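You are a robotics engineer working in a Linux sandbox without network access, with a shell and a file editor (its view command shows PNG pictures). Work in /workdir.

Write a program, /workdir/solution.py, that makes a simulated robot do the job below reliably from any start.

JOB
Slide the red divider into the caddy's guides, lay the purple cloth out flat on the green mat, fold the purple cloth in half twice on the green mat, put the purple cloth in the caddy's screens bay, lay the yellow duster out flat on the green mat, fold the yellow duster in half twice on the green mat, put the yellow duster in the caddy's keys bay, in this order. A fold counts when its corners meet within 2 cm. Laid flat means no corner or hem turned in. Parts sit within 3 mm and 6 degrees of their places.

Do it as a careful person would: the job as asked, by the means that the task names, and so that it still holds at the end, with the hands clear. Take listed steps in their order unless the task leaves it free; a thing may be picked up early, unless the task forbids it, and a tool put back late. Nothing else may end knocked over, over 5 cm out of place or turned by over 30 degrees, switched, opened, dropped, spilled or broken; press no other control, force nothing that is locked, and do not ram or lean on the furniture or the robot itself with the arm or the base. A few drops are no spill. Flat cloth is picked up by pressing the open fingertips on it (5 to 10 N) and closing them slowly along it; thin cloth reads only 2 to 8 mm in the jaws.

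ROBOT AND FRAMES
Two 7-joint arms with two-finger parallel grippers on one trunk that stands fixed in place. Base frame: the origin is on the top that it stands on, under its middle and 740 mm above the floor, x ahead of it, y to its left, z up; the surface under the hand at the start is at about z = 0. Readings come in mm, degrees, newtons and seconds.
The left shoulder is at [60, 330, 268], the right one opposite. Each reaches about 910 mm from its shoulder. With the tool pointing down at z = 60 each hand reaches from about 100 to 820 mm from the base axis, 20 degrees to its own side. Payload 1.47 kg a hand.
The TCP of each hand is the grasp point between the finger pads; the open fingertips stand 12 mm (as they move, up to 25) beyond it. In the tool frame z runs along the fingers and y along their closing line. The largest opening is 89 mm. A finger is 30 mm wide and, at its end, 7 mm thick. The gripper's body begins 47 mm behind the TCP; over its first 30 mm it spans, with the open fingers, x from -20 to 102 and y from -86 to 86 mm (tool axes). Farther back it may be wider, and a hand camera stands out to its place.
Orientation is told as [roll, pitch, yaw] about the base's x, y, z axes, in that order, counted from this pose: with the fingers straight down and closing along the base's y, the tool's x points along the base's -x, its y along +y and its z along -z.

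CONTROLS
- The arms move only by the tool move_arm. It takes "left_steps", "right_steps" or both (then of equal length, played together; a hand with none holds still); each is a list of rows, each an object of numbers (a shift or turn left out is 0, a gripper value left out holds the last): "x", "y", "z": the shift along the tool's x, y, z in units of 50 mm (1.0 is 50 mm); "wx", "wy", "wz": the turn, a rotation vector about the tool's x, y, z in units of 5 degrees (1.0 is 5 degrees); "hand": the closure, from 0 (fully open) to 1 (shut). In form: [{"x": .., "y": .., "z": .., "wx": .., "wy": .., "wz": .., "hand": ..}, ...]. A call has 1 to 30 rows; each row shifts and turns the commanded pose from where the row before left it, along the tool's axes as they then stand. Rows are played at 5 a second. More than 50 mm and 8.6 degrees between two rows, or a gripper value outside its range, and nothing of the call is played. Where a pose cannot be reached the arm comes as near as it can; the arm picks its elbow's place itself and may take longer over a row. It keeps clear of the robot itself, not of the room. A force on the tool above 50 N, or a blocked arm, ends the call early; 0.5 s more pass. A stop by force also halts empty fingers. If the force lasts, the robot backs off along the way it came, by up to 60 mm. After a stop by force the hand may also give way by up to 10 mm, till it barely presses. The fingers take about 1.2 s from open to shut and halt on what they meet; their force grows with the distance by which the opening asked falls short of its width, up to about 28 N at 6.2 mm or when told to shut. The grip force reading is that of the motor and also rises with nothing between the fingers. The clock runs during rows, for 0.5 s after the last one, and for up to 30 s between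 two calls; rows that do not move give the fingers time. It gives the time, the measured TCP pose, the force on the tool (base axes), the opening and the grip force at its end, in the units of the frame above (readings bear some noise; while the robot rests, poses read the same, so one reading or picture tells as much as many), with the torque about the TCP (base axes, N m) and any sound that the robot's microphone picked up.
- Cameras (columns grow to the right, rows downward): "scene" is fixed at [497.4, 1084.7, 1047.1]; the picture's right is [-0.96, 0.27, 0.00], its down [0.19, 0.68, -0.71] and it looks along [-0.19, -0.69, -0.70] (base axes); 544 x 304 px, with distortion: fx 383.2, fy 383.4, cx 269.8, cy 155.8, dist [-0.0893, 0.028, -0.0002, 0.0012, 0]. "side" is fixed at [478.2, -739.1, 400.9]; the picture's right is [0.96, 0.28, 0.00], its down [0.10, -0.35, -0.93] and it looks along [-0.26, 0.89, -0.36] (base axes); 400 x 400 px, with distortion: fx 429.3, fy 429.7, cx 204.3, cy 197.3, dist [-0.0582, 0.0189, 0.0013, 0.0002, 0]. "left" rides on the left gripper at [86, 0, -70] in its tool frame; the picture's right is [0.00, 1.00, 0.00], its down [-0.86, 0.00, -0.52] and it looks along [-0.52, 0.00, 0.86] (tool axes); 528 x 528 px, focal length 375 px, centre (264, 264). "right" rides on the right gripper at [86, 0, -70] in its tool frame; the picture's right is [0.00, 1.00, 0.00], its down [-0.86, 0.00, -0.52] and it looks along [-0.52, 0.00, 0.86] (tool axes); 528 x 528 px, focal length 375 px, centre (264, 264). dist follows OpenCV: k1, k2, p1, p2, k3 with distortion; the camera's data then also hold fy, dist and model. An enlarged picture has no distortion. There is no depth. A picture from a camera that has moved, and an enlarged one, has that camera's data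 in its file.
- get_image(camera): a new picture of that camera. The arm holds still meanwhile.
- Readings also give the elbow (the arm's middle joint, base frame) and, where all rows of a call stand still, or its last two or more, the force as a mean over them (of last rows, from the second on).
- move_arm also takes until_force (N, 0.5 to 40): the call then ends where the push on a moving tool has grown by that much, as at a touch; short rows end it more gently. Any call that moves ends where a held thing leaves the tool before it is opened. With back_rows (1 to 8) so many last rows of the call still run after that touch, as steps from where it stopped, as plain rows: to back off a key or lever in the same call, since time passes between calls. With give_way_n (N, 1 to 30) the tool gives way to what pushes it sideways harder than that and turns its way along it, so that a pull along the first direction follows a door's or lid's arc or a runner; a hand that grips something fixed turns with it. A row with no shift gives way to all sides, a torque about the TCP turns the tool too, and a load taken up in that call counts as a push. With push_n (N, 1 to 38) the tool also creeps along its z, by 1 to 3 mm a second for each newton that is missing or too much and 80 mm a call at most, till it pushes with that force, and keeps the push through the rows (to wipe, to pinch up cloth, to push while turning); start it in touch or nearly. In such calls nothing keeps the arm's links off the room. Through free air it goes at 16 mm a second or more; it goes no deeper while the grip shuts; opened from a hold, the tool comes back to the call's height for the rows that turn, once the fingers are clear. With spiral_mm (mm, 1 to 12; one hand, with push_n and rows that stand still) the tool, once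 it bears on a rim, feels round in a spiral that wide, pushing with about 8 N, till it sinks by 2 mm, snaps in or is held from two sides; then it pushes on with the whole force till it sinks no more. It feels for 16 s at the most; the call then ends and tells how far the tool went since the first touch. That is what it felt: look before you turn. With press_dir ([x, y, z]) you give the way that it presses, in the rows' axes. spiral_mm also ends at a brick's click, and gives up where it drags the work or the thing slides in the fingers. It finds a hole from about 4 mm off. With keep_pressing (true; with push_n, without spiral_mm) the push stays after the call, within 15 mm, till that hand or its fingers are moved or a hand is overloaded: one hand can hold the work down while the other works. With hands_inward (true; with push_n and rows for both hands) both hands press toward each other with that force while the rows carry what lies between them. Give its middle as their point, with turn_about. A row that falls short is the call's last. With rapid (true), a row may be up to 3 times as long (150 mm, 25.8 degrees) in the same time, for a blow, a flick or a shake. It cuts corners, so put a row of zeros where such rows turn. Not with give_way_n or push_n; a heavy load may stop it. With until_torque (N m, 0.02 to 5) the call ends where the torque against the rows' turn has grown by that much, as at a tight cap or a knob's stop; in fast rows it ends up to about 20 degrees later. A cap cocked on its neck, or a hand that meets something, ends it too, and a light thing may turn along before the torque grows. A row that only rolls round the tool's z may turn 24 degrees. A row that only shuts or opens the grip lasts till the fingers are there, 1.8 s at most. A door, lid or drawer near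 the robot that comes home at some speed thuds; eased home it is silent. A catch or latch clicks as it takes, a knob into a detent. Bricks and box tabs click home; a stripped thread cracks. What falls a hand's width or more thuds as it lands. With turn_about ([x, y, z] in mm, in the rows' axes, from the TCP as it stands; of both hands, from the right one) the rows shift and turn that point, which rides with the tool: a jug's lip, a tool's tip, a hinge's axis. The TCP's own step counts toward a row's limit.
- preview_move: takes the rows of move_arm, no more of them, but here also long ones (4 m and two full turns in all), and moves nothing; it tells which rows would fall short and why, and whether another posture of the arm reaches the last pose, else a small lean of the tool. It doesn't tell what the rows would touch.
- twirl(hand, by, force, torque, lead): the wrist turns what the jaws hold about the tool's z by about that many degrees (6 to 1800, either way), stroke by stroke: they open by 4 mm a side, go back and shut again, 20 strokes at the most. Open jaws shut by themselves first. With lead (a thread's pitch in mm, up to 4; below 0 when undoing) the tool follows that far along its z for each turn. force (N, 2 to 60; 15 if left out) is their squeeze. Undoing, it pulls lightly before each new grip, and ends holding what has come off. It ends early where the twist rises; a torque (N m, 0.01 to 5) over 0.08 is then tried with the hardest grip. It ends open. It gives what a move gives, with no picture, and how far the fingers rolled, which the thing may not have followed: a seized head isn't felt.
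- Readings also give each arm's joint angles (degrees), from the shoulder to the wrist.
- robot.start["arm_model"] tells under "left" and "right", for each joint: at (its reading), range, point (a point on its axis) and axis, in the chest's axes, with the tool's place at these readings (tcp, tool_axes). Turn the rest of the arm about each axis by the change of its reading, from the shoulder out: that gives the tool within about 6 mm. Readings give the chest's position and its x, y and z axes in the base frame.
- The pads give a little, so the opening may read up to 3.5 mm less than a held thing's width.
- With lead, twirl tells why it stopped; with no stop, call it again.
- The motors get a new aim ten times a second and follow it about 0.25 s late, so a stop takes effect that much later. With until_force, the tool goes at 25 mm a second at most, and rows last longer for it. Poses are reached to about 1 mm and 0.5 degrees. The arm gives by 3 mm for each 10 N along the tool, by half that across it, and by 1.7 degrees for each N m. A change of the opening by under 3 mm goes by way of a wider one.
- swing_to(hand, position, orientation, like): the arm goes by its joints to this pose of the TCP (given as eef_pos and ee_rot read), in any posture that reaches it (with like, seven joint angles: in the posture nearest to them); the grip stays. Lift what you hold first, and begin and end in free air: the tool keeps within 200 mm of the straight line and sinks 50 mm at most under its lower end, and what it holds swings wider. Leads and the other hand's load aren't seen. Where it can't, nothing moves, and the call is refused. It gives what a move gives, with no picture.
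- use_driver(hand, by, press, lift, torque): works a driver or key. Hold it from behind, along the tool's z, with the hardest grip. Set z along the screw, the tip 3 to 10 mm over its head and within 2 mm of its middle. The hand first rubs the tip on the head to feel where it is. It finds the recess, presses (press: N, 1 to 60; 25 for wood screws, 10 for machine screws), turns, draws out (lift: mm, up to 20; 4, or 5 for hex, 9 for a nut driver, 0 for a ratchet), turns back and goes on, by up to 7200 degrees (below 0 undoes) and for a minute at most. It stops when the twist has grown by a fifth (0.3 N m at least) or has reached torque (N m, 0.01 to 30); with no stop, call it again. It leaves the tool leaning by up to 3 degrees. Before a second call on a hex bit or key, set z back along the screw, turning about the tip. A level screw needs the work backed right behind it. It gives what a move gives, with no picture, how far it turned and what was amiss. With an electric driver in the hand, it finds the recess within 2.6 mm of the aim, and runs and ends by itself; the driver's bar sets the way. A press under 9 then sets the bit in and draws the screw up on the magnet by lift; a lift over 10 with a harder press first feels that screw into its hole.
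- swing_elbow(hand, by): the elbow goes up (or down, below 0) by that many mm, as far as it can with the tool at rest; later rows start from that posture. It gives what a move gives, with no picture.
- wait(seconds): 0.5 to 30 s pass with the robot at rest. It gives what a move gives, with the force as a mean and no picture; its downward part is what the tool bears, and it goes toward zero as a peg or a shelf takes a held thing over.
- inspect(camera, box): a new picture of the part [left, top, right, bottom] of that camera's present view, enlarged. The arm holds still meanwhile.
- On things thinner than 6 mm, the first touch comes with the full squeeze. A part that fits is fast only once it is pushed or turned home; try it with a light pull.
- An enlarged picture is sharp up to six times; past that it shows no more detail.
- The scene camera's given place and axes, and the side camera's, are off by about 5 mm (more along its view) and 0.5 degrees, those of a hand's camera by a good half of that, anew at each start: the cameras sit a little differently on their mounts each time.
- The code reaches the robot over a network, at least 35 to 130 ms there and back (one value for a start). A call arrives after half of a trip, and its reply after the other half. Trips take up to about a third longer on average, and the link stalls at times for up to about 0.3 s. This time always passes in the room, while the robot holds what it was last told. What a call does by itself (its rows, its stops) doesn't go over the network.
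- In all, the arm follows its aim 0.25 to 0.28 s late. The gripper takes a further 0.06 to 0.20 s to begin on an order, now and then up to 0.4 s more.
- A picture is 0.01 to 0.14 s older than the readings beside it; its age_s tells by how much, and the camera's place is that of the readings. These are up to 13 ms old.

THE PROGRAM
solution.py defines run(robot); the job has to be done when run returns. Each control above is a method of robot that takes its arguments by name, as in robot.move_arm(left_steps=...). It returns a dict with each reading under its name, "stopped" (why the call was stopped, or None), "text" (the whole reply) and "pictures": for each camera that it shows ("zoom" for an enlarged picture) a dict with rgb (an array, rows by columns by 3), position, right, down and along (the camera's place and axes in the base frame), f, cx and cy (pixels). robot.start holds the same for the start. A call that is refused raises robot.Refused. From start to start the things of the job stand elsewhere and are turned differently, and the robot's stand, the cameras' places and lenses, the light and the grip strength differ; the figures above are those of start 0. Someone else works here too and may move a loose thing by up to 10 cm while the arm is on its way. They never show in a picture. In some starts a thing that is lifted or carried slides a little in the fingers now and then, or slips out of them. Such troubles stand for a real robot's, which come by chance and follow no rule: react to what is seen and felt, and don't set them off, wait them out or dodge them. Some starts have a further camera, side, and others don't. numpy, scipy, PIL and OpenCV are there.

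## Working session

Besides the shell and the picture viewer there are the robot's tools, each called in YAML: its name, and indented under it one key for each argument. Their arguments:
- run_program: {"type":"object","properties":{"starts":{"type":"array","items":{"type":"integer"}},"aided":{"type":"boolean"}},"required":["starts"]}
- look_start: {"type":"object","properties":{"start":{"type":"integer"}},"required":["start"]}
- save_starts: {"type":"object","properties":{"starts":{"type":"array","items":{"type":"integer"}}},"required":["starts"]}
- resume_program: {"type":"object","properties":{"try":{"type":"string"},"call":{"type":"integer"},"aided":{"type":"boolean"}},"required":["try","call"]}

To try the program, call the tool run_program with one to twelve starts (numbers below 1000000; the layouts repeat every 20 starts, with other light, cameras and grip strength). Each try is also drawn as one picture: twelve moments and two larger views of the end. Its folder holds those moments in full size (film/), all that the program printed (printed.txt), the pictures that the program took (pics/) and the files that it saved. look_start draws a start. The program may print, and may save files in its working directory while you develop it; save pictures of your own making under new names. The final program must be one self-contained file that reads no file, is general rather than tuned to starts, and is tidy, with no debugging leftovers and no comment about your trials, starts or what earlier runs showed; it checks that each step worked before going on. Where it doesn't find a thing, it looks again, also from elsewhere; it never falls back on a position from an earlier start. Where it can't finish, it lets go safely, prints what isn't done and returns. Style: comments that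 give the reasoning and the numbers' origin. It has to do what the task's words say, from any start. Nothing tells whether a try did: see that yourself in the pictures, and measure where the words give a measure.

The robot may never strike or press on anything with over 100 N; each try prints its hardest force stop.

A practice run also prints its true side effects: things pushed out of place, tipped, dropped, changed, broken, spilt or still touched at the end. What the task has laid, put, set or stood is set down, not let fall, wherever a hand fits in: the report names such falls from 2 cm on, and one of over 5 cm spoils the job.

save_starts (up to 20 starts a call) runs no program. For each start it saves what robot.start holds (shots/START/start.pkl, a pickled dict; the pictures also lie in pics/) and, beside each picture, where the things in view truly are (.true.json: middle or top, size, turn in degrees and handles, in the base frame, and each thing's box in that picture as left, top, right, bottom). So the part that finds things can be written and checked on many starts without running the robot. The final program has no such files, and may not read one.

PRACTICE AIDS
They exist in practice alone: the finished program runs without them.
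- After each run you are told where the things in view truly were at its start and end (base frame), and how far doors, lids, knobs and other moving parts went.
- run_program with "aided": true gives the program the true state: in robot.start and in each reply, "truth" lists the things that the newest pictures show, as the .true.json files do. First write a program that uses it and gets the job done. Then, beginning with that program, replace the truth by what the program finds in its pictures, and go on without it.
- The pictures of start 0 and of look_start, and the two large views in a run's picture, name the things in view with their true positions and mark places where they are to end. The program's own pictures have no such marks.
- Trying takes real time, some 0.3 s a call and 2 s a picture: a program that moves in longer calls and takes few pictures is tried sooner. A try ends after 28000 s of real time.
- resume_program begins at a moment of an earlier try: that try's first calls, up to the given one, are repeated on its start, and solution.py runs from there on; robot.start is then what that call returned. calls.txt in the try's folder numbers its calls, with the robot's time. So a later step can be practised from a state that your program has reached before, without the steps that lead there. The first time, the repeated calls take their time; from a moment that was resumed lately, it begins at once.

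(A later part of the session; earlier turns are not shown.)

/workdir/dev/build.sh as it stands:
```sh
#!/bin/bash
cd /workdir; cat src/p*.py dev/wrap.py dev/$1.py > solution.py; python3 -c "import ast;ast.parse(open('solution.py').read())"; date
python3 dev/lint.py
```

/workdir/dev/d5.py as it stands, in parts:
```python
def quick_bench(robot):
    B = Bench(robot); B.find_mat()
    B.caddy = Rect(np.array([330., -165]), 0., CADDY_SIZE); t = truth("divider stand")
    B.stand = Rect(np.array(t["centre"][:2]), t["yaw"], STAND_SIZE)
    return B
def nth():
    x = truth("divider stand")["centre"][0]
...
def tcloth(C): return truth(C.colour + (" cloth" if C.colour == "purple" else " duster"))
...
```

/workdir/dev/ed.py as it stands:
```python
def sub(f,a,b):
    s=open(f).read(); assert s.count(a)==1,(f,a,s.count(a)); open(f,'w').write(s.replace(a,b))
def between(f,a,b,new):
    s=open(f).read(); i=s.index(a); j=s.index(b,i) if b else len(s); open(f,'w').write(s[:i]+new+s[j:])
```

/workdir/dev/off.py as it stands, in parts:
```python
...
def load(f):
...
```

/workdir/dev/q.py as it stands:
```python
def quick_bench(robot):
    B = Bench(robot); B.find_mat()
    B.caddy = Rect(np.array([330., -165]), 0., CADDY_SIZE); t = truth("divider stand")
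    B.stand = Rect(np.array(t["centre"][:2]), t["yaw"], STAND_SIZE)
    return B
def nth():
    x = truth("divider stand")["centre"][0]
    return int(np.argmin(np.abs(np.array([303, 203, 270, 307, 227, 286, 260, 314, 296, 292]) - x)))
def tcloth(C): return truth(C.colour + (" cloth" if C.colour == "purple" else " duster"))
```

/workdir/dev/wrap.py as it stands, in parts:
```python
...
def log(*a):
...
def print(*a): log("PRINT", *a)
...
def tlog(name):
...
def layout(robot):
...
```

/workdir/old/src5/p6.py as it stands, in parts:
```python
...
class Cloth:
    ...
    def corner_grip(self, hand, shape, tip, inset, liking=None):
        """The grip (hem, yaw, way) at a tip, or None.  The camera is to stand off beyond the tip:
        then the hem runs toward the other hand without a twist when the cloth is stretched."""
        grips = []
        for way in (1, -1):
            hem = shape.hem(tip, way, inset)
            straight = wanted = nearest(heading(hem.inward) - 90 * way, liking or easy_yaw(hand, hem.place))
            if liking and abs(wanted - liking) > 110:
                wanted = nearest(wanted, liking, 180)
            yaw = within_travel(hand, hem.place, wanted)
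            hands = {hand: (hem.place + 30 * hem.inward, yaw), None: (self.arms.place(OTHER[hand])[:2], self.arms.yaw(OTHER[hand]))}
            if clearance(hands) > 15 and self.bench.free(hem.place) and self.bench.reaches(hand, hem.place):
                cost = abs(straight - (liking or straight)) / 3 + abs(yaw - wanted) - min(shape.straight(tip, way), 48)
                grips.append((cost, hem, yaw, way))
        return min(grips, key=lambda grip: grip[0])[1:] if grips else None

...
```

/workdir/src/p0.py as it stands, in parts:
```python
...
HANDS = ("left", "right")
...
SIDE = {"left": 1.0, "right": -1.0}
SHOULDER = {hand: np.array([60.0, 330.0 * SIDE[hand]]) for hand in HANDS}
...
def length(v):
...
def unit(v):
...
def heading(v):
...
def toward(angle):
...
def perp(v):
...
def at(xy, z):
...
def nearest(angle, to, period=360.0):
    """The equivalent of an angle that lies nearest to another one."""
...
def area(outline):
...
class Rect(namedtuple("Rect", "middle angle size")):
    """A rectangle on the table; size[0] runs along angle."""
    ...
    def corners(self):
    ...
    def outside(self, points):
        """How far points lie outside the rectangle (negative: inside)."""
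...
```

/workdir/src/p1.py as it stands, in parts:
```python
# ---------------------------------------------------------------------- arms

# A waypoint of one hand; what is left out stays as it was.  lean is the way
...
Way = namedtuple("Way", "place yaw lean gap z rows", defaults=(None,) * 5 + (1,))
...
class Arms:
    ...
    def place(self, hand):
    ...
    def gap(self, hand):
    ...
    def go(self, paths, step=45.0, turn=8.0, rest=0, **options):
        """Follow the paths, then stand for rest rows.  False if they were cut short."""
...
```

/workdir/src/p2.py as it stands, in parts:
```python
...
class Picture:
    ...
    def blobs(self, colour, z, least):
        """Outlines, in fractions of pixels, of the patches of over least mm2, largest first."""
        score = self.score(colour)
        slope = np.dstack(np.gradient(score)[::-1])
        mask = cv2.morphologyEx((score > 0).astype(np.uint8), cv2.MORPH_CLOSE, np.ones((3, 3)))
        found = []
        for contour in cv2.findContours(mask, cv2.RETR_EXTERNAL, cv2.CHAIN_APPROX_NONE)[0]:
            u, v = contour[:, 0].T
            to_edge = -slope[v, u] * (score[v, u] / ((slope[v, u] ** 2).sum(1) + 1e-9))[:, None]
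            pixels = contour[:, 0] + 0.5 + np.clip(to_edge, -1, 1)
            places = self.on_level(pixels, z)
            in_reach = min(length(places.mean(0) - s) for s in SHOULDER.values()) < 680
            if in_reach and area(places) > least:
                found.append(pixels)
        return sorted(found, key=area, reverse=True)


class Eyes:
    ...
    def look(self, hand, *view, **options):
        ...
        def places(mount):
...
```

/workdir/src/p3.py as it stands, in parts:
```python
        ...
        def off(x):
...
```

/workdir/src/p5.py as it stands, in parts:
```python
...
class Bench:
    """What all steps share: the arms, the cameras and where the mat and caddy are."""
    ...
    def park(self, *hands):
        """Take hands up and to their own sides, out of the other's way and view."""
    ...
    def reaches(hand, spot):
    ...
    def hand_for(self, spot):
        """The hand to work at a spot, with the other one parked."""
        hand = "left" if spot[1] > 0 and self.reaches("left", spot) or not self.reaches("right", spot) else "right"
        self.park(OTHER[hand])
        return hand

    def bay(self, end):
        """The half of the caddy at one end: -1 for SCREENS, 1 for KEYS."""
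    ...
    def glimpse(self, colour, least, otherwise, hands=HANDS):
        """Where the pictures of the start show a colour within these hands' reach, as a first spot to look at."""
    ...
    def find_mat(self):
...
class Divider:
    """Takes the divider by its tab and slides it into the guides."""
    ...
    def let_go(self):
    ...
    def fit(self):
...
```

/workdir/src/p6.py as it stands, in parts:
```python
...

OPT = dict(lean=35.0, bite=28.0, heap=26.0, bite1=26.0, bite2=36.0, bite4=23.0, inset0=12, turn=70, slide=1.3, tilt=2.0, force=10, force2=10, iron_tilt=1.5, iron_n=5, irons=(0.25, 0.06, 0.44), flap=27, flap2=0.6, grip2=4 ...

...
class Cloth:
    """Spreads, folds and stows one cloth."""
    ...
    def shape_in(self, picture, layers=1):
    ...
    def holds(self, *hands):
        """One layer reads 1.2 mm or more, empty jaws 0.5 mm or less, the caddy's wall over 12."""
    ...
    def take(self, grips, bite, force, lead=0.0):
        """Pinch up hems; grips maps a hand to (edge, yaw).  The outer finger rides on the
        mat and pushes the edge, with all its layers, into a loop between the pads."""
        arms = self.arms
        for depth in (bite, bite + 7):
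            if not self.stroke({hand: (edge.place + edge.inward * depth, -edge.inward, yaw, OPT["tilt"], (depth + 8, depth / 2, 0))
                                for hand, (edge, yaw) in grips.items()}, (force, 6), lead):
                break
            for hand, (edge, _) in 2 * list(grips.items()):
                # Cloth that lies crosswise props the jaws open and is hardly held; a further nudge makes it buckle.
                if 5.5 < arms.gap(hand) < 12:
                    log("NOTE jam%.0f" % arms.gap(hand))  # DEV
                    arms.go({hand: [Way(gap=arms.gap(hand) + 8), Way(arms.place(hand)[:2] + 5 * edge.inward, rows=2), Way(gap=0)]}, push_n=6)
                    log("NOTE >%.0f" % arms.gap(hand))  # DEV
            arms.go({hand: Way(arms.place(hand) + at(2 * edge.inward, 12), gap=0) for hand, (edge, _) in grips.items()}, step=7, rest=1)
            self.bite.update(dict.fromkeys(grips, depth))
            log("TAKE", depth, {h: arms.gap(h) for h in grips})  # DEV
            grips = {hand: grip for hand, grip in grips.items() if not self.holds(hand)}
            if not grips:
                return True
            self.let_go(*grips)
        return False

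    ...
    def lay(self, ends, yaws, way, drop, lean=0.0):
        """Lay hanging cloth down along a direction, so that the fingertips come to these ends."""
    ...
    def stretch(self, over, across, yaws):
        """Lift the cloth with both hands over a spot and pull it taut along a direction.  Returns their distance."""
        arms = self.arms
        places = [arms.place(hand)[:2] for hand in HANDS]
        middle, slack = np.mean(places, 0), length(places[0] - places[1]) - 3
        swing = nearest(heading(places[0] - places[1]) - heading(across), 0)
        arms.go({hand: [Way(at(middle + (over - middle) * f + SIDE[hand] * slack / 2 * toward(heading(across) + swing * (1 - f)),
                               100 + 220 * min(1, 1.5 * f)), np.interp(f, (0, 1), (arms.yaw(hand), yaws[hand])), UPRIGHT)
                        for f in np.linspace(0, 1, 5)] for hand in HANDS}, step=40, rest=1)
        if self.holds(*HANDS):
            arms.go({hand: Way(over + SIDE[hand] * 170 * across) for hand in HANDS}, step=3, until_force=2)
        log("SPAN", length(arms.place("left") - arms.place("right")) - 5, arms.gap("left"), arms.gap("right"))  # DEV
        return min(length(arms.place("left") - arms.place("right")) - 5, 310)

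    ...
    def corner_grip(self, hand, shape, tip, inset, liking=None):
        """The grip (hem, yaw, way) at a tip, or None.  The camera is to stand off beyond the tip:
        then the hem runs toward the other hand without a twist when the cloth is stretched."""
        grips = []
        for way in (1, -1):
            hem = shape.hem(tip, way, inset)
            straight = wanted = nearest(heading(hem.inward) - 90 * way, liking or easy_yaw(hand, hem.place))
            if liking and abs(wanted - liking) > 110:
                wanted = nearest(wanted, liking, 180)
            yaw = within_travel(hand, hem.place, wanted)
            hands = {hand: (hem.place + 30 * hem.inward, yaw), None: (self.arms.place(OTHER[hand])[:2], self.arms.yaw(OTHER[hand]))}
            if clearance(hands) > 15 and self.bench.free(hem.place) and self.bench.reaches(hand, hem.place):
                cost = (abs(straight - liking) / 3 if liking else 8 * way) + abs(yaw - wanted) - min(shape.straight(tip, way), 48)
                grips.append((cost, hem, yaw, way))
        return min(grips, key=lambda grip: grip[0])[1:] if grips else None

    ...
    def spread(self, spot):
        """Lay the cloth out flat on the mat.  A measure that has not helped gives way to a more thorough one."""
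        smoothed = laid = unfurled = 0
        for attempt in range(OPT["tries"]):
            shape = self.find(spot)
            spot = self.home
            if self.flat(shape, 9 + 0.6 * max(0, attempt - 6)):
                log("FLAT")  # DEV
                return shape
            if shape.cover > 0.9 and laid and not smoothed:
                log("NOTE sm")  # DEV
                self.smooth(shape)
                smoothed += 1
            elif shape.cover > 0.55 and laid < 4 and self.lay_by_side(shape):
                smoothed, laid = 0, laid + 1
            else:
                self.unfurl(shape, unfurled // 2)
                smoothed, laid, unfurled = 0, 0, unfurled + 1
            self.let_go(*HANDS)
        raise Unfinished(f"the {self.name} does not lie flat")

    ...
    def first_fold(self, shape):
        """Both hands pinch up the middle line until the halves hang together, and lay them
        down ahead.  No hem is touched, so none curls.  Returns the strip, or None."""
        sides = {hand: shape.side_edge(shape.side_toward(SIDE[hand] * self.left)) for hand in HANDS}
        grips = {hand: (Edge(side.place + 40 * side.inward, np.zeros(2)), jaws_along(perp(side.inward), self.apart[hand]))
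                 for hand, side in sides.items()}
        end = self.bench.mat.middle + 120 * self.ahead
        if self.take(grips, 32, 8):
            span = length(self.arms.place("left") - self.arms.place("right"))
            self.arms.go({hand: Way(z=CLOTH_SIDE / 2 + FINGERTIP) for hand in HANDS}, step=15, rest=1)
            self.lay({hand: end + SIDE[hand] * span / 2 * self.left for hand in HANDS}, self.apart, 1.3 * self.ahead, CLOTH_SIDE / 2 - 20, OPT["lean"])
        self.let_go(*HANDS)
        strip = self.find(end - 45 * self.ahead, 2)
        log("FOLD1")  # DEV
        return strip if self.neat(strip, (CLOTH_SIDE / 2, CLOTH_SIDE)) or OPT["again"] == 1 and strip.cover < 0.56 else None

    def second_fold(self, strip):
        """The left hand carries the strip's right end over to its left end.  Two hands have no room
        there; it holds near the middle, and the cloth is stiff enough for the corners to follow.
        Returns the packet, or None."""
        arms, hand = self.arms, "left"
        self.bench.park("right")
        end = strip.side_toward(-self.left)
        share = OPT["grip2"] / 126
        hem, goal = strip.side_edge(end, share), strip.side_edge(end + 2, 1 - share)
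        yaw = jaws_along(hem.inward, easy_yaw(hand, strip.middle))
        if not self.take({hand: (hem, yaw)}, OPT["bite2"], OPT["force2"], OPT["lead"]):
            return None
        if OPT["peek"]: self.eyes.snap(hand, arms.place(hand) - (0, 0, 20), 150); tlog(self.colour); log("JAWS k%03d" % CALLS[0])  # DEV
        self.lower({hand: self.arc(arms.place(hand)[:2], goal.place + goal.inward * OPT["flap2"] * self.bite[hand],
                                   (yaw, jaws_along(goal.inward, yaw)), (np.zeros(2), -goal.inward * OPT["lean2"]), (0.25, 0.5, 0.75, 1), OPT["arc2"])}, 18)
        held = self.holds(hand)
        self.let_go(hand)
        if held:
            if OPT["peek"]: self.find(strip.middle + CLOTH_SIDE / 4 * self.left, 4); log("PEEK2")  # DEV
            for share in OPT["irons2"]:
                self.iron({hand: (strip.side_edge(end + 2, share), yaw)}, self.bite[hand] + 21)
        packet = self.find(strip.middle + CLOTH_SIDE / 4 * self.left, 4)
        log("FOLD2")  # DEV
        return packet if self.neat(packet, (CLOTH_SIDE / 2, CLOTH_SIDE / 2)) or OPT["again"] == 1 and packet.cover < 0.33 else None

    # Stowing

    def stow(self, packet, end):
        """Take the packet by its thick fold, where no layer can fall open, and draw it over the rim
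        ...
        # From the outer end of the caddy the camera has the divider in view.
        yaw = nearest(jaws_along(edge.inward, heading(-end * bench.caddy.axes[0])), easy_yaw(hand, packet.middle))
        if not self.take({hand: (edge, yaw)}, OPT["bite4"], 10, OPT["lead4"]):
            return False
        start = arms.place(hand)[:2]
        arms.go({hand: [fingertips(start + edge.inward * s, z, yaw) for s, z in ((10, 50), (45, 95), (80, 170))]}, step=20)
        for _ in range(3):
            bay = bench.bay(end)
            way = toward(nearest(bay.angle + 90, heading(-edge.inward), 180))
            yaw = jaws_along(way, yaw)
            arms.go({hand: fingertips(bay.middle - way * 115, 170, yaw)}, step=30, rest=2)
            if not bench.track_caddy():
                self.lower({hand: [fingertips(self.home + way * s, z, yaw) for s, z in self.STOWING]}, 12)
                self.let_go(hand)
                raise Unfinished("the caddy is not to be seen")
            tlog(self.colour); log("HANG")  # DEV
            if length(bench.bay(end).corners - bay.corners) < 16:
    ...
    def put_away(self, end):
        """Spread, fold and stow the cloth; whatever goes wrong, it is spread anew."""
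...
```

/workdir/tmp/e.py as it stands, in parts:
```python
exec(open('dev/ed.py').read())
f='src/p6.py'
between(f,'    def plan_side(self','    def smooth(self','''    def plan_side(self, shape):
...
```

View /workdir/tmp/m.png

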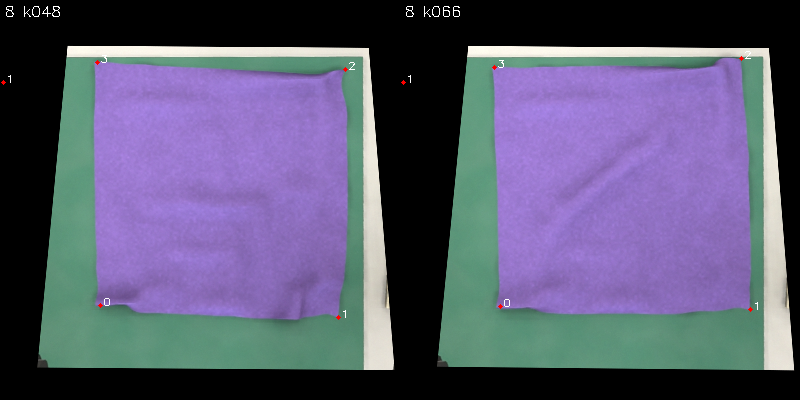

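```bash
cd /workdir && mkdir -p old/src6 && cp src/* old/src6/ && python3 - <<'E'
exec(open('dev/ed.py').read())
f='src/p6.py'
between(f,'''            for hand, (edge, _) in 2 * list(grips.items()):''','''            arms.go({hand: Way(arms.place(hand) + at(2''','')
sub(f,'''cost = (abs(straight - liking) / 3 if liking else 8 * way) + abs''','''cost = abs(straight - (liking or straight)) / 3 + abs''')
sub(f,'''        for depth in (bite, bite + 7):''','''        # Cloth that lies crosswise props the jaws open, and then they hold the outer layer alone.
        for depth, thickest in ((bite, 6), (bite + 8, 6), (bite + 3, 12)):''')
sub(f,'''if not self.holds(hand)}
            if not grips''','''if not self.holds(hand) or arms.gap(hand) > thickest}
            if not grips''')
sub(f,'''        if self.holds(*HANDS):
            arms.go({hand: Way(over + SIDE[hand] * 170 * across) for hand in HANDS}, step=3, until_force=2)
        log("SPAN"''','''        return self.tauten()

    def tauten(self):
        """Move the hands apart until the cloth between them pulls.  Returns their distance, less the overrun."""
        arms = self.arms
        middle = (arms.place("left") + arms.place("right")) / 2
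        if self.holds(*HANDS):
            arms.go({hand: Way(middle + 170 * unit(arms.place(hand) - middle)) for hand in HANDS}, step=3, until_force=2)
        log("SPAN"''')
sub(f,'side.place + 40 * side.inward','side.place + OPT["inset1"] * side.inward')
sub(f,'''step=15, rest=1)
            self.lay(''','''step=15, rest=1)
            if OPT["taut"]: span = self.tauten()
            self.lay(''')
sub(f,'''        held = self.holds(hand)
        self.let_go(hand)
        if held:
''','''        held = self.holds(hand)
        # It is set down short of its goal.  The end lacks twice what the new crease lies off the strip's middle.
        seen = held and self.shape_in(self.eyes.look("right", at(strip.middle, 360)), 4)
        if seen:
            beyond, aside = ((seen.outline - strip.corners.mean(0)) @ np.array([goal.inward, perp(goal.inward)]).T).T
            crease = beyond[(np.abs(aside) < 50) & (np.abs(beyond) < 30)]
            lack = 2 * np.median(crease) + OPT["past"] if len(crease) else 0
            tlog(self.colour); log("NOTE lack%.0f" % lack)  # DEV
            arms.go({hand: Way(arms.place(hand)[:2] - max(lack, 0) * goal.inward)}, step=4, rest=1)
            self.bench.park("right")
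        self.let_go(hand)
        if held:
''')
sub(f,'''goal.place + goal.inward * OPT["flap2"] * self.bite[hand]''','''goal.place + goal.inward * (self.bite[hand] + 8)''')
sub(f,'flap2=0.6','past=9, inset1=22, taut=1, flip=0, smfirst=1')
sub(f,'bite2=36.0','bite2=35.0')
sub(f,'''if shape.cover > 0.9 and laid and not smoothed:''','''if shape.cover > (0.9 if laid else 0.95) and not smoothed:''')
sub(f,'''way = toward(nearest(bay.angle + 90, heading(-edge.inward), 180))''','''way = toward(nearest(bay.angle + 90, heading(-edge.inward), 180)) * (-1 if OPT["flip"] else 1)''')
f='src/p2.py'
sub(f,'''            in_reach = min(length(places.mean(0) - s) for s in SHOULDER.values()) < 680
            if in_reach and area(places) > least:''','''            if WORKPLACE.outside(places.mean(0)) < 0 and area(places) > least:''')
f='src/p0.py'
sub(f,'''# ---------------------------------------------------------------------- arms
''','''# The table in front of the robot, as far as the hands reach; things beyond it are not the job's.
WORKPLACE = Rect(np.array([370.0, 60.0]), 0.0, np.array([620.0, 1280.0]))

# ---------------------------------------------------------------------- arms
''')
f='src/p5.py'
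sub(f,'''        hand = "left" if spot[1] > 0 and self.reaches("left", spot) or not self.reaches("right", spot) else "right"
''','''        hand = "left" if spot[1] > 0 and (self.reaches("left", spot) or not self.reaches("right", spot)) else "right"
''')
E
cat > dev/b5.py <<'E'
def dev_run(robot):
    n = layout(robot)
    B = Bench(robot); B.find_mat(); Divider(B).fit()
    for j, (colour, end) in enumerate((("purple", -1), ("yellow", 1))):
        k = n + 5 * j
        o = dict(turn=((70, 90, 105), (85, 100, 115))[j][k % 3], heap=(26., 21.)[(k // 3) % 2], taut=k % 2, flip=int(j and k % 4 < 3))
        OPT.update(o, tries=5); log("OPT", *o.values())
        Cloth(B, colour, colour).put_away(end); log("DONE")
E
cat dev/q.py dev/b5.py > dev/d5.py; dev/build.sh d5
```

```text
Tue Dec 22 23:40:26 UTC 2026
attr? from_matrix 462
name? WORKPLACE 305
attr? from_matrix 181
unused ['quick_bench', 'nth', 'tcloth']
opt {'arc', 'smfirst'}Traceback (most recent call last):
  File "<stdin>", line 51, in <module>
  File "<string>", line 2, in sub
AssertionError: ('src/p0.py', '# ---------------------------------------------------------------------- arms\n', 0)
```

run_program:
  starts: [8,9,10,11,12,13,14,15,16,17,18,19]
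  aided: true

```text
start 8: the program ran to its end; ended at 0 s after 0 calls; force stops 0; side effects: none; picture: runs/050_start8/film.png
truly, at the start (base frame, mm): red divider middle [296.0, -26.0, 34.0], turned -5.0 degrees; purple cloth middle [249.0, 497.0, 20.0], its own corners [[263.0, 506.0, 1.0], [242.0, 410.0, 1.0], [243.0, 420.0, 2.0], [193.0, 580.0, 1.0]], 21% lying open; green mat top [320.0, 190.0, 2.0], turned 90.0 degrees; caddy's screens bay top [240.0, -165.0, 4.0], turned -90.0 degrees; yellow duster middle [456.0, 494.0, 20.0], its own corners [[497.0, 484.0, 1.0], [463.0, 382.0, 1.0], [393.0, 466.0, 38.0], [493.0, 584.0, 1.0]], 28% lying open; caddy's keys bay top [420.0, -165.0, 4.0], turned -90.0 degrees; divider stand middle [296.0, -26.0, 11.0], turned -5.0 degrees; cleaning caddy middle [330.0, -165.0, 23.0], turned -90.0 degrees
truly, at the end (base frame, mm): red divider middle [296.0, -26.0, 34.0], turned -5.0 degrees; purple cloth middle [249.0, 497.0, 20.0], its own corners [[263.0, 506.0, 1.0], [242.0, 410.0, 1.0], [243.0, 420.0, 2.0], [193.0, 580.0, 1.0]], 21% lying open; green mat top [320.0, 190.0, 2.0], turned 90.0 degrees; caddy's screens bay top [240.0, -165.0, 4.0], turned -90.0 degrees; yellow duster middle [456.0, 494.0, 20.0], its own corners [[497.0, 484.0, 1.0], [463.0, 382.0, 1.0], [393.0, 466.0, 38.0], [493.0, 584.0, 1.0]], 28% lying open; caddy's keys bay top [420.0, -165.0, 4.0], turned -90.0 degrees; divider stand middle [296.0, -26.0, 11.0], turned -5.0 degrees; cleaning caddy middle [330.0, -165.0, 23.0], turned -90.0 degrees

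start 9: the program ran to its end; ended at 0 s after 0 calls; force stops 0; side effects: none; picture: runs/050_start9/film.png
truly, at the start (base frame, mm): red divider middle [292.0, -31.0, 34.0], turned 5.0 degrees; purple cloth middle [249.0, 497.0, 20.0], its own corners [[263.0, 506.0, 1.0], [242.0, 410.0, 1.0], [243.0, 420.0, 2.0], [193.0, 580.0, 1.0]], 21% lying open; green mat top [320.0, 190.0, 2.0], turned 90.0 degrees; caddy's screens bay top [240.0, -165.0, 4.0], turned -90.0 degrees; yellow duster middle [456.0, 494.0, 20.0], its own corners [[497.0, 484.0, 1.0], [463.0, 382.0, 1.0], [393.0, 466.0, 38.0], [493.0, 584.0, 1.0]], 28% lying open; caddy's keys bay top [420.0, -165.0, 4.0], turned -90.0 degrees; divider stand middle [292.0, -31.0, 11.0], turned 5.0 degrees; cleaning caddy middle [330.0, -165.0, 23.0], turned -90.0 degrees
truly, at the end (base frame, mm): red divider middle [292.0, -31.0, 34.0], turned 5.0 degrees; purple cloth middle [249.0, 497.0, 20.0], its own corners [[263.0, 506.0, 1.0], [242.0, 410.0, 1.0], [243.0, 420.0, 2.0], [193.0, 580.0, 1.0]], 21% lying open; green mat top [320.0, 190.0, 2.0], turned 90.0 degrees; caddy's screens bay top [240.0, -165.0, 4.0], turned -90.0 degrees; yellow duster middle [456.0, 494.0, 20.0], its own corners [[497.0, 484.0, 1.0], [463.0, 382.0, 1.0], [393.0, 466.0, 38.0], [493.0, 584.0, 1.0]], 28% lying open; caddy's keys bay top [420.0, -165.0, 4.0], turned -90.0 degrees; divider stand middle [292.0, -31.0, 11.0], turned 5.0 degrees; cleaning caddy middle [330.0, -165.0, 23.0], turned -90.0 degrees

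start 10: the program ran to its end; ended at 0 s after 0 calls; force stops 0; side effects: none; picture: runs/050_start10/film.png
truly, at the start (base frame, mm): red divider middle [285.0, -29.0, 34.0], turned -6.0 degrees; purple cloth middle [248.0, 497.0, 20.0], its own corners [[263.0, 506.0, 1.0], [242.0, 410.0, 1.0], [242.0, 420.0, 2.0], [193.0, 580.0, 1.0]], 21% lying open; green mat top [320.0, 190.0, 2.0], turned 90.0 degrees; caddy's screens bay top [240.0, -165.0, 4.0], turned -90.0 degrees; yellow duster middle [456.0, 494.0, 20.0], its own corners [[497.0, 484.0, 1.0], [463.0, 382.0, 1.0], [393.0, 466.0, 38.0], [493.0, 584.0, 1.0]], 28% lying open; caddy's keys bay top [420.0, -165.0, 4.0], turned -90.0 degrees; divider stand middle [285.0, -29.0, 11.0], turned -6.0 degrees; cleaning caddy middle [330.0, -165.0, 23.0], turned -90.0 degrees
truly, at the end (base frame, mm): red divider middle [285.0, -29.0, 34.0], turned -6.0 degrees; purple cloth middle [248.0, 497.0, 20.0], its own corners [[263.0, 506.0, 1.0], [242.0, 410.0, 1.0], [242.0, 420.0, 2.0], [193.0, 580.0, 1.0]], 21% lying open; green mat top [320.0, 190.0, 2.0], turned 90.0 degrees; caddy's screens bay top [240.0, -165.0, 4.0], turned -90.0 degrees; yellow duster middle [456.0, 494.0, 20.0], its own corners [[497.0, 484.0, 1.0], [463.0, 382.0, 1.0], [393.0, 466.0, 38.0], [493.0, 584.0, 1.0]], 28% lying open; caddy's keys bay top [420.0, -165.0, 4.0], turned -90.0 degrees; divider stand middle [285.0, -29.0, 11.0], turned -6.0 degrees; cleaning caddy middle [330.0, -165.0, 23.0], turned -90.0 degrees

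start 11: the program ran to its end; ended at 0 s after 0 calls; force stops 0; side effects: none; picture: runs/050_start11/film.png
truly, at the start (base frame, mm): red divider middle [230.0, -26.0, 34.0], turned -6.0 degrees; purple cloth middle [249.0, 497.0, 20.0], its own corners [[263.0, 506.0, 1.0], [242.0, 410.0, 1.0], [243.0, 420.0, 2.0], [193.0, 580.0, 1.0]], 21% lying open; green mat top [320.0, 190.0, 2.0], turned 90.0 degrees; caddy's screens bay top [240.0, -165.0, 4.0], turned -90.0 degrees; yellow duster middle [456.0, 494.0, 20.0], its own corners [[497.0, 484.0, 1.0], [463.0, 382.0, 1.0], [393.0, 466.0, 38.0], [493.0, 584.0, 1.0]], 28% lying open; divider stand middle [230.0, -26.0, 11.0], turned -6.0 degrees; cleaning caddy middle [330.0, -165.0, 23.0], turned -90.0 degrees
truly, at the end (base frame, mm): red divider middle [230.0, -26.0, 34.0], turned -6.0 degrees; purple cloth middle [249.0, 497.0, 20.0], its own corners [[263.0, 506.0, 1.0], [242.0, 410.0, 1.0], [243.0, 420.0, 2.0], [193.0, 580.0, 1.0]], 21% lying open; green mat top [320.0, 190.0, 2.0], turned 90.0 degrees; caddy's screens bay top [240.0, -165.0, 4.0], turned -90.0 degrees; yellow duster middle [456.0, 494.0, 20.0], its own corners [[497.0, 484.0, 1.0], [463.0, 382.0, 1.0], [393.0, 466.0, 38.0], [493.0, 584.0, 1.0]], 28% lying open; divider stand middle [230.0, -26.0, 11.0], turned -6.0 degrees; cleaning caddy middle [330.0, -165.0, 23.0], turned -90.0 degrees

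start 12: the program ran to its end; ended at 0 s after 0 calls; force stops 0; side effects: none; picture: runs/050_start12/film.png
truly, at the start (base frame, mm): red divider middle [273.0, -20.0, 34.0], turned 2.0 degrees; purple cloth middle [249.0, 497.0, 20.0], its own corners [[263.0, 506.0, 1.0], [242.0, 410.0, 1.0], [243.0, 420.0, 2.0], [193.0, 580.0, 1.0]], 21% lying open; green mat top [320.0, 190.0, 2.0], turned 90.0 degrees; caddy's screens bay top [240.0, -165.0, 4.0], turned -90.0 degrees; yellow duster middle [456.0, 494.0, 20.0], its own corners [[497.0, 484.0, 1.0], [463.0, 382.0, 1.0], [393.0, 466.0, 38.0], [493.0, 584.0, 1.0]], 28% lying open; caddy's keys bay top [420.0, -165.0, 4.0], turned -90.0 degrees; divider stand middle [273.0, -20.0, 11.0], turned 2.0 degrees; cleaning caddy middle [330.0, -165.0, 23.0], turned -90.0 degrees
truly, at the end (base frame, mm): red divider middle [273.0, -20.0, 34.0], turned 2.0 degrees; purple cloth middle [249.0, 497.0, 20.0], its own corners [[263.0, 506.0, 1.0], [242.0, 410.0, 1.0], [243.0, 420.0, 2.0], [193.0, 580.0, 1.0]], 21% lying open; green mat top [320.0, 190.0, 2.0], turned 90.0 degrees; caddy's screens bay top [240.0, -165.0, 4.0], turned -90.0 degrees; yellow duster middle [456.0, 494.0, 20.0], its own corners [[497.0, 484.0, 1.0], [463.0, 382.0, 1.0], [393.0, 466.0, 38.0], [493.0, 584.0, 1.0]], 28% lying open; caddy's keys bay top [420.0, -165.0, 4.0], turned -90.0 degrees; divider stand middle [273.0, -20.0, 11.0], turned 2.0 degrees; cleaning caddy middle [330.0, -165.0, 23.0], turned -90.0 degrees

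start 13: the program ran to its end; ended at 0 s after 0 calls; force stops 0; side effects: none; picture: runs/050_start13/film.png
truly, at the start (base frame, mm): red divider middle [232.0, -31.0, 34.0], turned 3.0 degrees; purple cloth middle [249.0, 497.0, 20.0], its own corners [[263.0, 506.0, 1.0], [242.0, 410.0, 1.0], [243.0, 420.0, 2.0], [193.0, 580.0, 1.0]], 21% lying open; green mat top [320.0, 190.0, 2.0], turned 90.0 degrees; caddy's screens bay top [240.0, -165.0, 4.0], turned -90.0 degrees; yellow duster middle [456.0, 494.0, 20.0], its own corners [[497.0, 484.0, 1.0], [463.0, 382.0, 1.0], [393.0, 466.0, 38.0], [493.0, 584.0, 1.0]], 28% lying open; caddy's keys bay top [420.0, -165.0, 4.0], turned -90.0 degrees; cleaning caddy middle [330.0, -165.0, 23.0], turned -90.0 degrees; divider stand middle [232.0, -31.0, 11.0], turned 3.0 degrees
truly, at the end (base frame, mm): red divider middle [232.0, -31.0, 34.0], turned 3.0 degrees; purple cloth middle [249.0, 497.0, 20.0], its own corners [[263.0, 506.0, 1.0], [242.0, 410.0, 1.0], [243.0, 420.0, 2.0], [193.0, 580.0, 1.0]], 21% lying open; green mat top [320.0, 190.0, 2.0], turned 90.0 degrees; caddy's screens bay top [240.0, -165.0, 4.0], turned -90.0 degrees; yellow duster middle [456.0, 494.0, 20.0], its own corners [[497.0, 484.0, 1.0], [463.0, 382.0, 1.0], [393.0, 466.0, 38.0], [493.0, 584.0, 1.0]], 28% lying open; caddy's keys bay top [420.0, -165.0, 4.0], turned -90.0 degrees; cleaning caddy middle [330.0, -165.0, 23.0], turned -90.0 degrees; divider stand middle [232.0, -31.0, 11.0], turned 3.0 degrees

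start 14: the program ran to its end; ended at 0 s after 0 calls; force stops 0; side effects: none; picture: runs/050_start14/film.png
truly, at the start (base frame, mm): red divider middle [313.0, -27.0, 34.0], turned 0.0 degrees; purple cloth middle [249.0, 497.0, 20.0], its own corners [[263.0, 506.0, 1.0], [242.0, 410.0, 1.0], [243.0, 420.0, 2.0], [193.0, 580.0, 1.0]], 21% lying open; green mat top [320.0, 190.0, 2.0], turned 90.0 degrees; caddy's screens bay top [240.0, -165.0, 4.0], turned -90.0 degrees; yellow duster middle [456.0, 494.0, 20.0], its own corners [[497.0, 484.0, 1.0], [463.0, 382.0, 1.0], [393.0, 466.0, 38.0], [493.0, 584.0, 1.0]], 28% lying open; caddy's keys bay top [420.0, -165.0, 4.0], turned -90.0 degrees; divider stand middle [313.0, -27.0, 11.0], turned 0.0 degrees; cleaning caddy middle [330.0, -165.0, 23.0], turned -90.0 degrees
truly, at the end (base frame, mm): red divider middle [313.0, -27.0, 34.0], turned 0.0 degrees; purple cloth middle [249.0, 497.0, 20.0], its own corners [[263.0, 506.0, 1.0], [242.0, 410.0, 1.0], [243.0, 420.0, 2.0], [193.0, 580.0, 1.0]], 21% lying open; green mat top [320.0, 190.0, 2.0], turned 90.0 degrees; caddy's screens bay top [240.0, -165.0, 4.0], turned -90.0 degrees; yellow duster middle [456.0, 494.0, 20.0], its own corners [[497.0, 484.0, 1.0], [463.0, 382.0, 1.0], [393.0, 466.0, 38.0], [493.0, 584.0, 1.0]], 28% lying open; caddy's keys bay top [420.0, -165.0, 4.0], turned -90.0 degrees; divider stand middle [313.0, -27.0, 11.0], turned 0.0 degrees; cleaning caddy middle [330.0, -165.0, 23.0], turned -90.0 degrees

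start 15: the program ran to its end; ended at 0 s after 0 calls; force stops 0; side effects: none; picture: runs/050_start15/film.png
truly, at the start (base frame, mm): red divider middle [282.0, -28.0, 34.0], turned -3.0 degrees; purple cloth middle [249.0, 497.0, 20.0], its own corners [[263.0, 506.0, 1.0], [242.0, 410.0, 1.0], [243.0, 420.0, 2.0], [193.0, 580.0, 1.0]], 21% lying open; green mat top [320.0, 190.0, 2.0], turned 90.0 degrees; caddy's screens bay top [240.0, -165.0, 4.0], turned -90.0 degrees; yellow duster middle [456.0, 494.0, 20.0], its own corners [[497.0, 484.0, 1.0], [463.0, 382.0, 1.0], [393.0, 466.0, 38.0], [493.0, 584.0, 1.0]], 28% lying open; caddy's keys bay top [420.0, -165.0, 4.0], turned -90.0 degrees; divider stand middle [282.0, -28.0, 11.0], turned -3.0 degrees; cleaning caddy middle [330.0, -165.0, 23.0], turned -90.0 degrees
truly, at the end (base frame, mm): red divider middle [282.0, -28.0, 34.0], turned -3.0 degrees; purple cloth middle [249.0, 497.0, 20.0], its own corners [[263.0, 506.0, 1.0], [242.0, 410.0, 1.0], [243.0, 420.0, 2.0], [193.0, 580.0, 1.0]], 21% lying open; green mat top [320.0, 190.0, 2.0], turned 90.0 degrees; caddy's screens bay top [240.0, -165.0, 4.0], turned -90.0 degrees; yellow duster middle [456.0, 494.0, 20.0], its own corners [[497.0, 484.0, 1.0], [463.0, 382.0, 1.0], [393.0, 466.0, 38.0], [493.0, 584.0, 1.0]], 28% lying open; caddy's keys bay top [420.0, -165.0, 4.0], turned -90.0 degrees; divider stand middle [282.0, -28.0, 11.0], turned -3.0 degrees; cleaning caddy middle [330.0, -165.0, 23.0], turned -90.0 degrees

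start 16: the program ran to its end; ended at 0 s after 0 calls; force stops 0; side effects: none; picture: runs/050_start16/film.png
truly, at the start (base frame, mm): red divider middle [293.0, -24.0, 34.0], turned 4.0 degrees; purple cloth middle [248.0, 497.0, 20.0], its own corners [[263.0, 506.0, 1.0], [242.0, 410.0, 1.0], [242.0, 420.0, 2.0], [193.0, 580.0, 1.0]], 21% lying open; green mat top [320.0, 190.0, 2.0], turned 90.0 degrees; caddy's screens bay top [240.0, -165.0, 4.0], turned -90.0 degrees; yellow duster middle [456.0, 494.0, 20.0], its own corners [[497.0, 484.0, 1.0], [463.0, 382.0, 1.0], [393.0, 466.0, 38.0], [493.0, 584.0, 1.0]], 28% lying open; caddy's keys bay top [420.0, -165.0, 4.0], turned -90.0 degrees; divider stand middle [293.0, -24.0, 11.0], turned 4.0 degrees; cleaning caddy middle [330.0, -165.0, 23.0], turned -90.0 degrees
truly, at the end (base frame, mm): red divider middle [293.0, -24.0, 34.0], turned 4.0 degrees; purple cloth middle [248.0, 497.0, 20.0], its own corners [[263.0, 506.0, 1.0], [242.0, 410.0, 1.0], [242.0, 420.0, 2.0], [193.0, 580.0, 1.0]], 21% lying open; green mat top [320.0, 190.0, 2.0], turned 90.0 degrees; caddy's screens bay top [240.0, -165.0, 4.0], turned -90.0 degrees; yellow duster middle [456.0, 494.0, 20.0], its own corners [[497.0, 484.0, 1.0], [463.0, 382.0, 1.0], [393.0, 466.0, 38.0], [493.0, 584.0, 1.0]], 28% lying open; caddy's keys bay top [420.0, -165.0, 4.0], turned -90.0 degrees; divider stand middle [293.0, -24.0, 11.0], turned 4.0 degrees; cleaning caddy middle [330.0, -165.0, 23.0], turned -90.0 degrees

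start 17: the program ran to its end; ended at 0 s after 0 calls; force stops 0; side effects: none; picture: runs/050_start17/film.png
truly, at the start (base frame, mm): red divider middle [323.0, -24.0, 34.0], turned -1.0 degrees; purple cloth middle [249.0, 497.0, 20.0], its own corners [[263.0, 506.0, 1.0], [242.0, 410.0, 1.0], [243.0, 420.0, 2.0], [193.0, 580.0, 1.0]], 21% lying open; green mat top [320.0, 190.0, 2.0], turned 90.0 degrees; caddy's screens bay top [240.0, -165.0, 4.0], turned -90.0 degrees; yellow duster middle [456.0, 494.0, 20.0], its own corners [[497.0, 484.0, 1.0], [463.0, 382.0, 1.0], [393.0, 466.0, 38.0], [493.0, 584.0, 1.0]], 28% lying open; caddy's keys bay top [420.0, -165.0, 4.0], turned -90.0 degrees; divider stand middle [323.0, -24.0, 11.0], turned -1.0 degrees; cleaning caddy middle [330.0, -165.0, 23.0], turned -90.0 degrees
truly, at the end (base frame, mm): red divider middle [323.0, -24.0, 34.0], turned -1.0 degrees; purple cloth middle [249.0, 497.0, 20.0], its own corners [[263.0, 506.0, 1.0], [242.0, 410.0, 1.0], [243.0, 420.0, 2.0], [193.0, 580.0, 1.0]], 21% lying open; green mat top [320.0, 190.0, 2.0], turned 90.0 degrees; caddy's screens bay top [240.0, -165.0, 4.0], turned -90.0 degrees; yellow duster middle [456.0, 494.0, 20.0], its own corners [[497.0, 484.0, 1.0], [463.0, 382.0, 1.0], [393.0, 466.0, 38.0], [493.0, 584.0, 1.0]], 28% lying open; caddy's keys bay top [420.0, -165.0, 4.0], turned -90.0 degrees; divider stand middle [323.0, -24.0, 11.0], turned -1.0 degrees; cleaning caddy middle [330.0, -165.0, 23.0], turned -90.0 degrees

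start 18: the program ran to its end; ended at 0 s after 0 calls; force stops 0; side effects: none; picture: runs/050_start18/film.png
truly, at the start (base frame, mm): red divider middle [259.0, -27.0, 34.0], turned 0.0 degrees; purple cloth middle [249.0, 497.0, 20.0], its own corners [[263.0, 506.0, 1.0], [242.0, 410.0, 1.0], [243.0, 420.0, 2.0], [193.0, 580.0, 1.0]], 21% lying open; green mat top [320.0, 190.0, 2.0], turned 90.0 degrees; caddy's screens bay top [240.0, -165.0, 4.0], turned -90.0 degrees; yellow duster middle [456.0, 494.0, 20.0], its own corners [[497.0, 484.0, 1.0], [463.0, 382.0, 1.0], [393.0, 466.0, 38.0], [493.0, 584.0, 1.0]], 28% lying open; caddy's keys bay top [420.0, -165.0, 4.0], turned -90.0 degrees; divider stand middle [259.0, -27.0, 11.0], turned 0.0 degrees; cleaning caddy middle [330.0, -165.0, 23.0], turned -90.0 degrees
truly, at the end (base frame, mm): red divider middle [259.0, -27.0, 34.0], turned 0.0 degrees; purple cloth middle [249.0, 497.0, 20.0], its own corners [[263.0, 506.0, 1.0], [242.0, 410.0, 1.0], [243.0, 420.0, 2.0], [193.0, 580.0, 1.0]], 21% lying open; green mat top [320.0, 190.0, 2.0], turned 90.0 degrees; caddy's screens bay top [240.0, -165.0, 4.0], turned -90.0 degrees; yellow duster middle [456.0, 494.0, 20.0], its own corners [[497.0, 484.0, 1.0], [463.0, 382.0, 1.0], [393.0, 466.0, 38.0], [493.0, 584.0, 1.0]], 28% lying open; caddy's keys bay top [420.0, -165.0, 4.0], turned -90.0 degrees; divider stand middle [259.0, -27.0, 11.0], turned 0.0 degrees; cleaning caddy middle [330.0, -165.0, 23.0], turned -90.0 degrees

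start 19: the program ran to its end; ended at 0 s after 0 calls; force stops 0; side effects: none; picture: runs/050_start19/film.png
truly, at the start (base frame, mm): red divider middle [247.0, -29.0, 34.0], turned 1.0 degrees; purple cloth middle [248.0, 497.0, 20.0], its own corners [[263.0, 506.0, 1.0], [242.0, 410.0, 1.0], [242.0, 420.0, 2.0], [193.0, 580.0, 1.0]], 21% lying open; green mat top [320.0, 190.0, 2.0], turned 90.0 degrees; caddy's screens bay top [240.0, -165.0, 4.0], turned -90.0 degrees; yellow duster middle [456.0, 494.0, 20.0], its own corners [[497.0, 484.0, 1.0], [463.0, 382.0, 1.0], [393.0, 466.0, 38.0], [493.0, 584.0, 1.0]], 28% lying open; caddy's keys bay top [420.0, -165.0, 4.0], turned -90.0 degrees; divider stand middle [247.0, -29.0, 11.0], turned 1.0 degrees; cleaning caddy middle [330.0, -165.0, 23.0], turned -90.0 degrees
truly, at the end (base frame, mm): red divider middle [247.0, -29.0, 34.0], turned 1.0 degrees; purple cloth middle [248.0, 497.0, 20.0], its own corners [[263.0, 506.0, 1.0], [242.0, 410.0, 1.0], [242.0, 420.0, 2.0], [193.0, 580.0, 1.0]], 21% lying open; green mat top [320.0, 190.0, 2.0], turned 90.0 degrees; caddy's screens bay top [240.0, -165.0, 4.0], turned -90.0 degrees; yellow duster middle [456.0, 494.0, 20.0], its own corners [[497.0, 484.0, 1.0], [463.0, 382.0, 1.0], [393.0, 466.0, 38.0], [493.0, 584.0, 1.0]], 28% lying open; caddy's keys bay top [420.0, -165.0, 4.0], turned -90.0 degrees; divider stand middle [247.0, -29.0, 11.0], turned 1.0 degrees; cleaning caddy middle [330.0, -165.0, 23.0], turned -90.0 degrees
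```

```bash
cd /workdir; python3 dev/sum.py 050; python3 dev/unf.py 050
```

```text
8 EXC NameError: name 'WORKPLACE' is not defined T0
9 EXC NameError: name 'WORKPLACE' is not defined T0
10 EXC NameError: name 'WORKPLACE' is not defined T0
11 EXC NameError: name 'WORKPLACE' is not defined T0
12 EXC NameError: name 'WORKPLACE' is not defined T0
13 EXC NameError: name 'WORKPLACE' is not defined T0
14 EXC NameError: name 'WORKPLACE' is not defined T0
15 EXC NameError: name 'WORKPLACE' is not defined T0
16 EXC NameError: name 'WORKPLACE' is not defined T0
17 EXC NameError: name 'WORKPLACE' is not defined T0
18 EXC NameError: name 'WORKPLACE' is not defined T0
19 EXC NameError: name 'WORKPLACE' is not defined T0Traceback (most recent call last):
  File "/workdir/dev/unf.py", line 12, in <module>
    cv2.imwrite('/workdir/tmp/m.png',mont([ims[i] for i in o],8,None,[L[i] for i in o]))
                                     ~~~~^^^^^^^^^^^^^^^^^^^^^^^^^^^^^^^^^^^^^^^^^^^^^^
  File "/workdir/dev/mont.py", line 4, in mont
    h=size or max(i.shape[0] for i in ims)
              ~~~^^^^^^^^^^^^^^^^^^^^^^^^^
ValueError: max() iterable argument is empty
```

View /workdir/tmp/m.png

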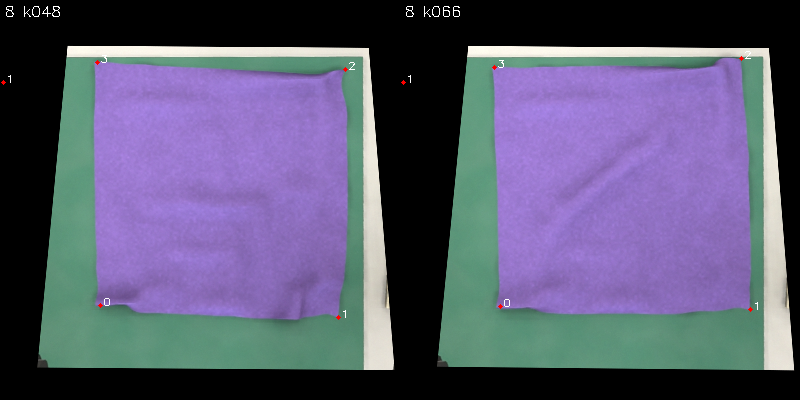

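```bash
cd /workdir && python3 - <<'E'
exec(open('dev/ed.py').read())
s=open('src/p0.py').read().rstrip('\n')
open('src/p0.py','w').write(s+'''


# The table in front of the robot, as far as the hands reach; things beyond it are not the job's.
WORKPLACE = Rect(np.array([370.0, 60.0]), 0.0, np.array([620.0, 1280.0]))


''')
f='src/p5.py'
sub(f,'''        hand = "left" if spot[1] > 0 and self.reaches("left", spot) or not self.reaches("right", spot) else "right"
''','''        hand = "left" if spot[1] > 0 and (self.reaches("left", spot) or not self.reaches("right", spot)) else "right"
''')
E
dev/build.sh d5; cat dev/off.py; ls shots | tr '\n' ' '; cat > tmp/gl.py <<'E'
exec(open('/workdir/dev/off.py').read())
import json
from PIL import Image
class R: pass
res={}
for d in sorted(glob.glob('/workdir/runs/04[48]_*'))+sorted(glob.glob('/workdir/runs/050_*')):
    P={}
    for f in glob.glob(d+'/pics/000_*.png'):
        j=json.load(open(f[:-4]+'.json')); j['rgb']=np.array(Image.open(f).convert('RGB')); P[f.split('_')[-1][:-4]]=j
    if not P: print('none',d); break
E
python3 tmp/gl.py
```

```text
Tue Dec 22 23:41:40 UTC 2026
attr? from_matrix 466
attr? from_matrix 185
unused ['quick_bench', 'nth', 'tcloth']
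opt {'smfirst', 'arc'}
import glob, pickle, sys, os, numpy as np, cv2
np.set_printoptions(precision=1, suppress=True, linewidth=220)
sys.path.insert(0,'/workdir/dev')
from mont import mont
log=print
for f in sorted(glob.glob('/workdir/src/p*.py')): exec(compile(open(f).read(),f,'exec'))
def load(f):
    d=pickle.load(open(f,'rb')); p=Picture(d['raw'],d['mount'],d['white']); p.truth={t['name']:t for t in d['truth'] or []}; p.frame=d['frame']; p.hand=d['hand']; return p
0 1 10 11 12 13 14 15 16 17 18 19 2 3 4 5 6 7 8 9 
```

```bash
cd /workdir && cat > tmp/gl.py <<'E'
exec(open('/workdir/dev/off.py').read())
class R: pass
for n in range(20):
    r=R(); r.start=pickle.load(open('/workdir/shots/%d/start.pkl'%n,'rb')); B=Bench(r)
    print(n,*[B.glimpse(c,l,(0,0),h).round() for c,l,h in (("green",60000,HANDS),("red",600,["right"]),("purple",4000,HANDS),("yellow",4000,HANDS))])
E
python3 tmp/gl.py
```

```text
0 [334. 226.] [332. -31.] [250. 501.] [455. 496.]
1 [372. 166.] [225. -33.] [252. 515.] [459. 495.]
2 [341. 225.] [271. -47.] [250. 505.] [456. 500.]
3 [323. 130.] [319. -49.] [242. 497.] [459. 497.]
4 [373. 170.] [222. -56.] [217. 500.] [456. 498.]
5 [371. 175.] [319. -32.] [274. 510.] [453. 501.]
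6 [315. 201.] [274. -80.] [239. 494.] [453. 497.]
7 [324. 223.] [335. -33.] [244. 515.] [453. 497.]
8 [329. 129.] [256. -48.] [234. 505.] [455. 497.]
9 [373. 166.] [324. -38.] [252. 514.] [455. 493.]
10 [318. 232.] [299. -71.] [239. 501.] [454. 494.]
11 [316. 216.] [232. -64.] [238. 505.] [455. 491.]
12 [314. 213.] [299. -46.] [258. 499.] [457. 498.]
13 [321. 212.] [284. -71.] [270. 491.] [460. 496.]
14 [328. 233.] [314. -39.] [236. 504.] [453. 494.]
15 [306. 153.] [281. -10.] [268. 494.] [455. 498.]
16 [309. 152.] [297. -29.] [264. 492.] [453. 496.]
17 [309. 220.] [381. -27.] [233. 509.] [457. 499.]
18 [310. 228.] [268. -38.] [241. 510.] [456. 493.]
19 [367. 175.] [299. -34.] [236. 511.] [456. 495.]
```

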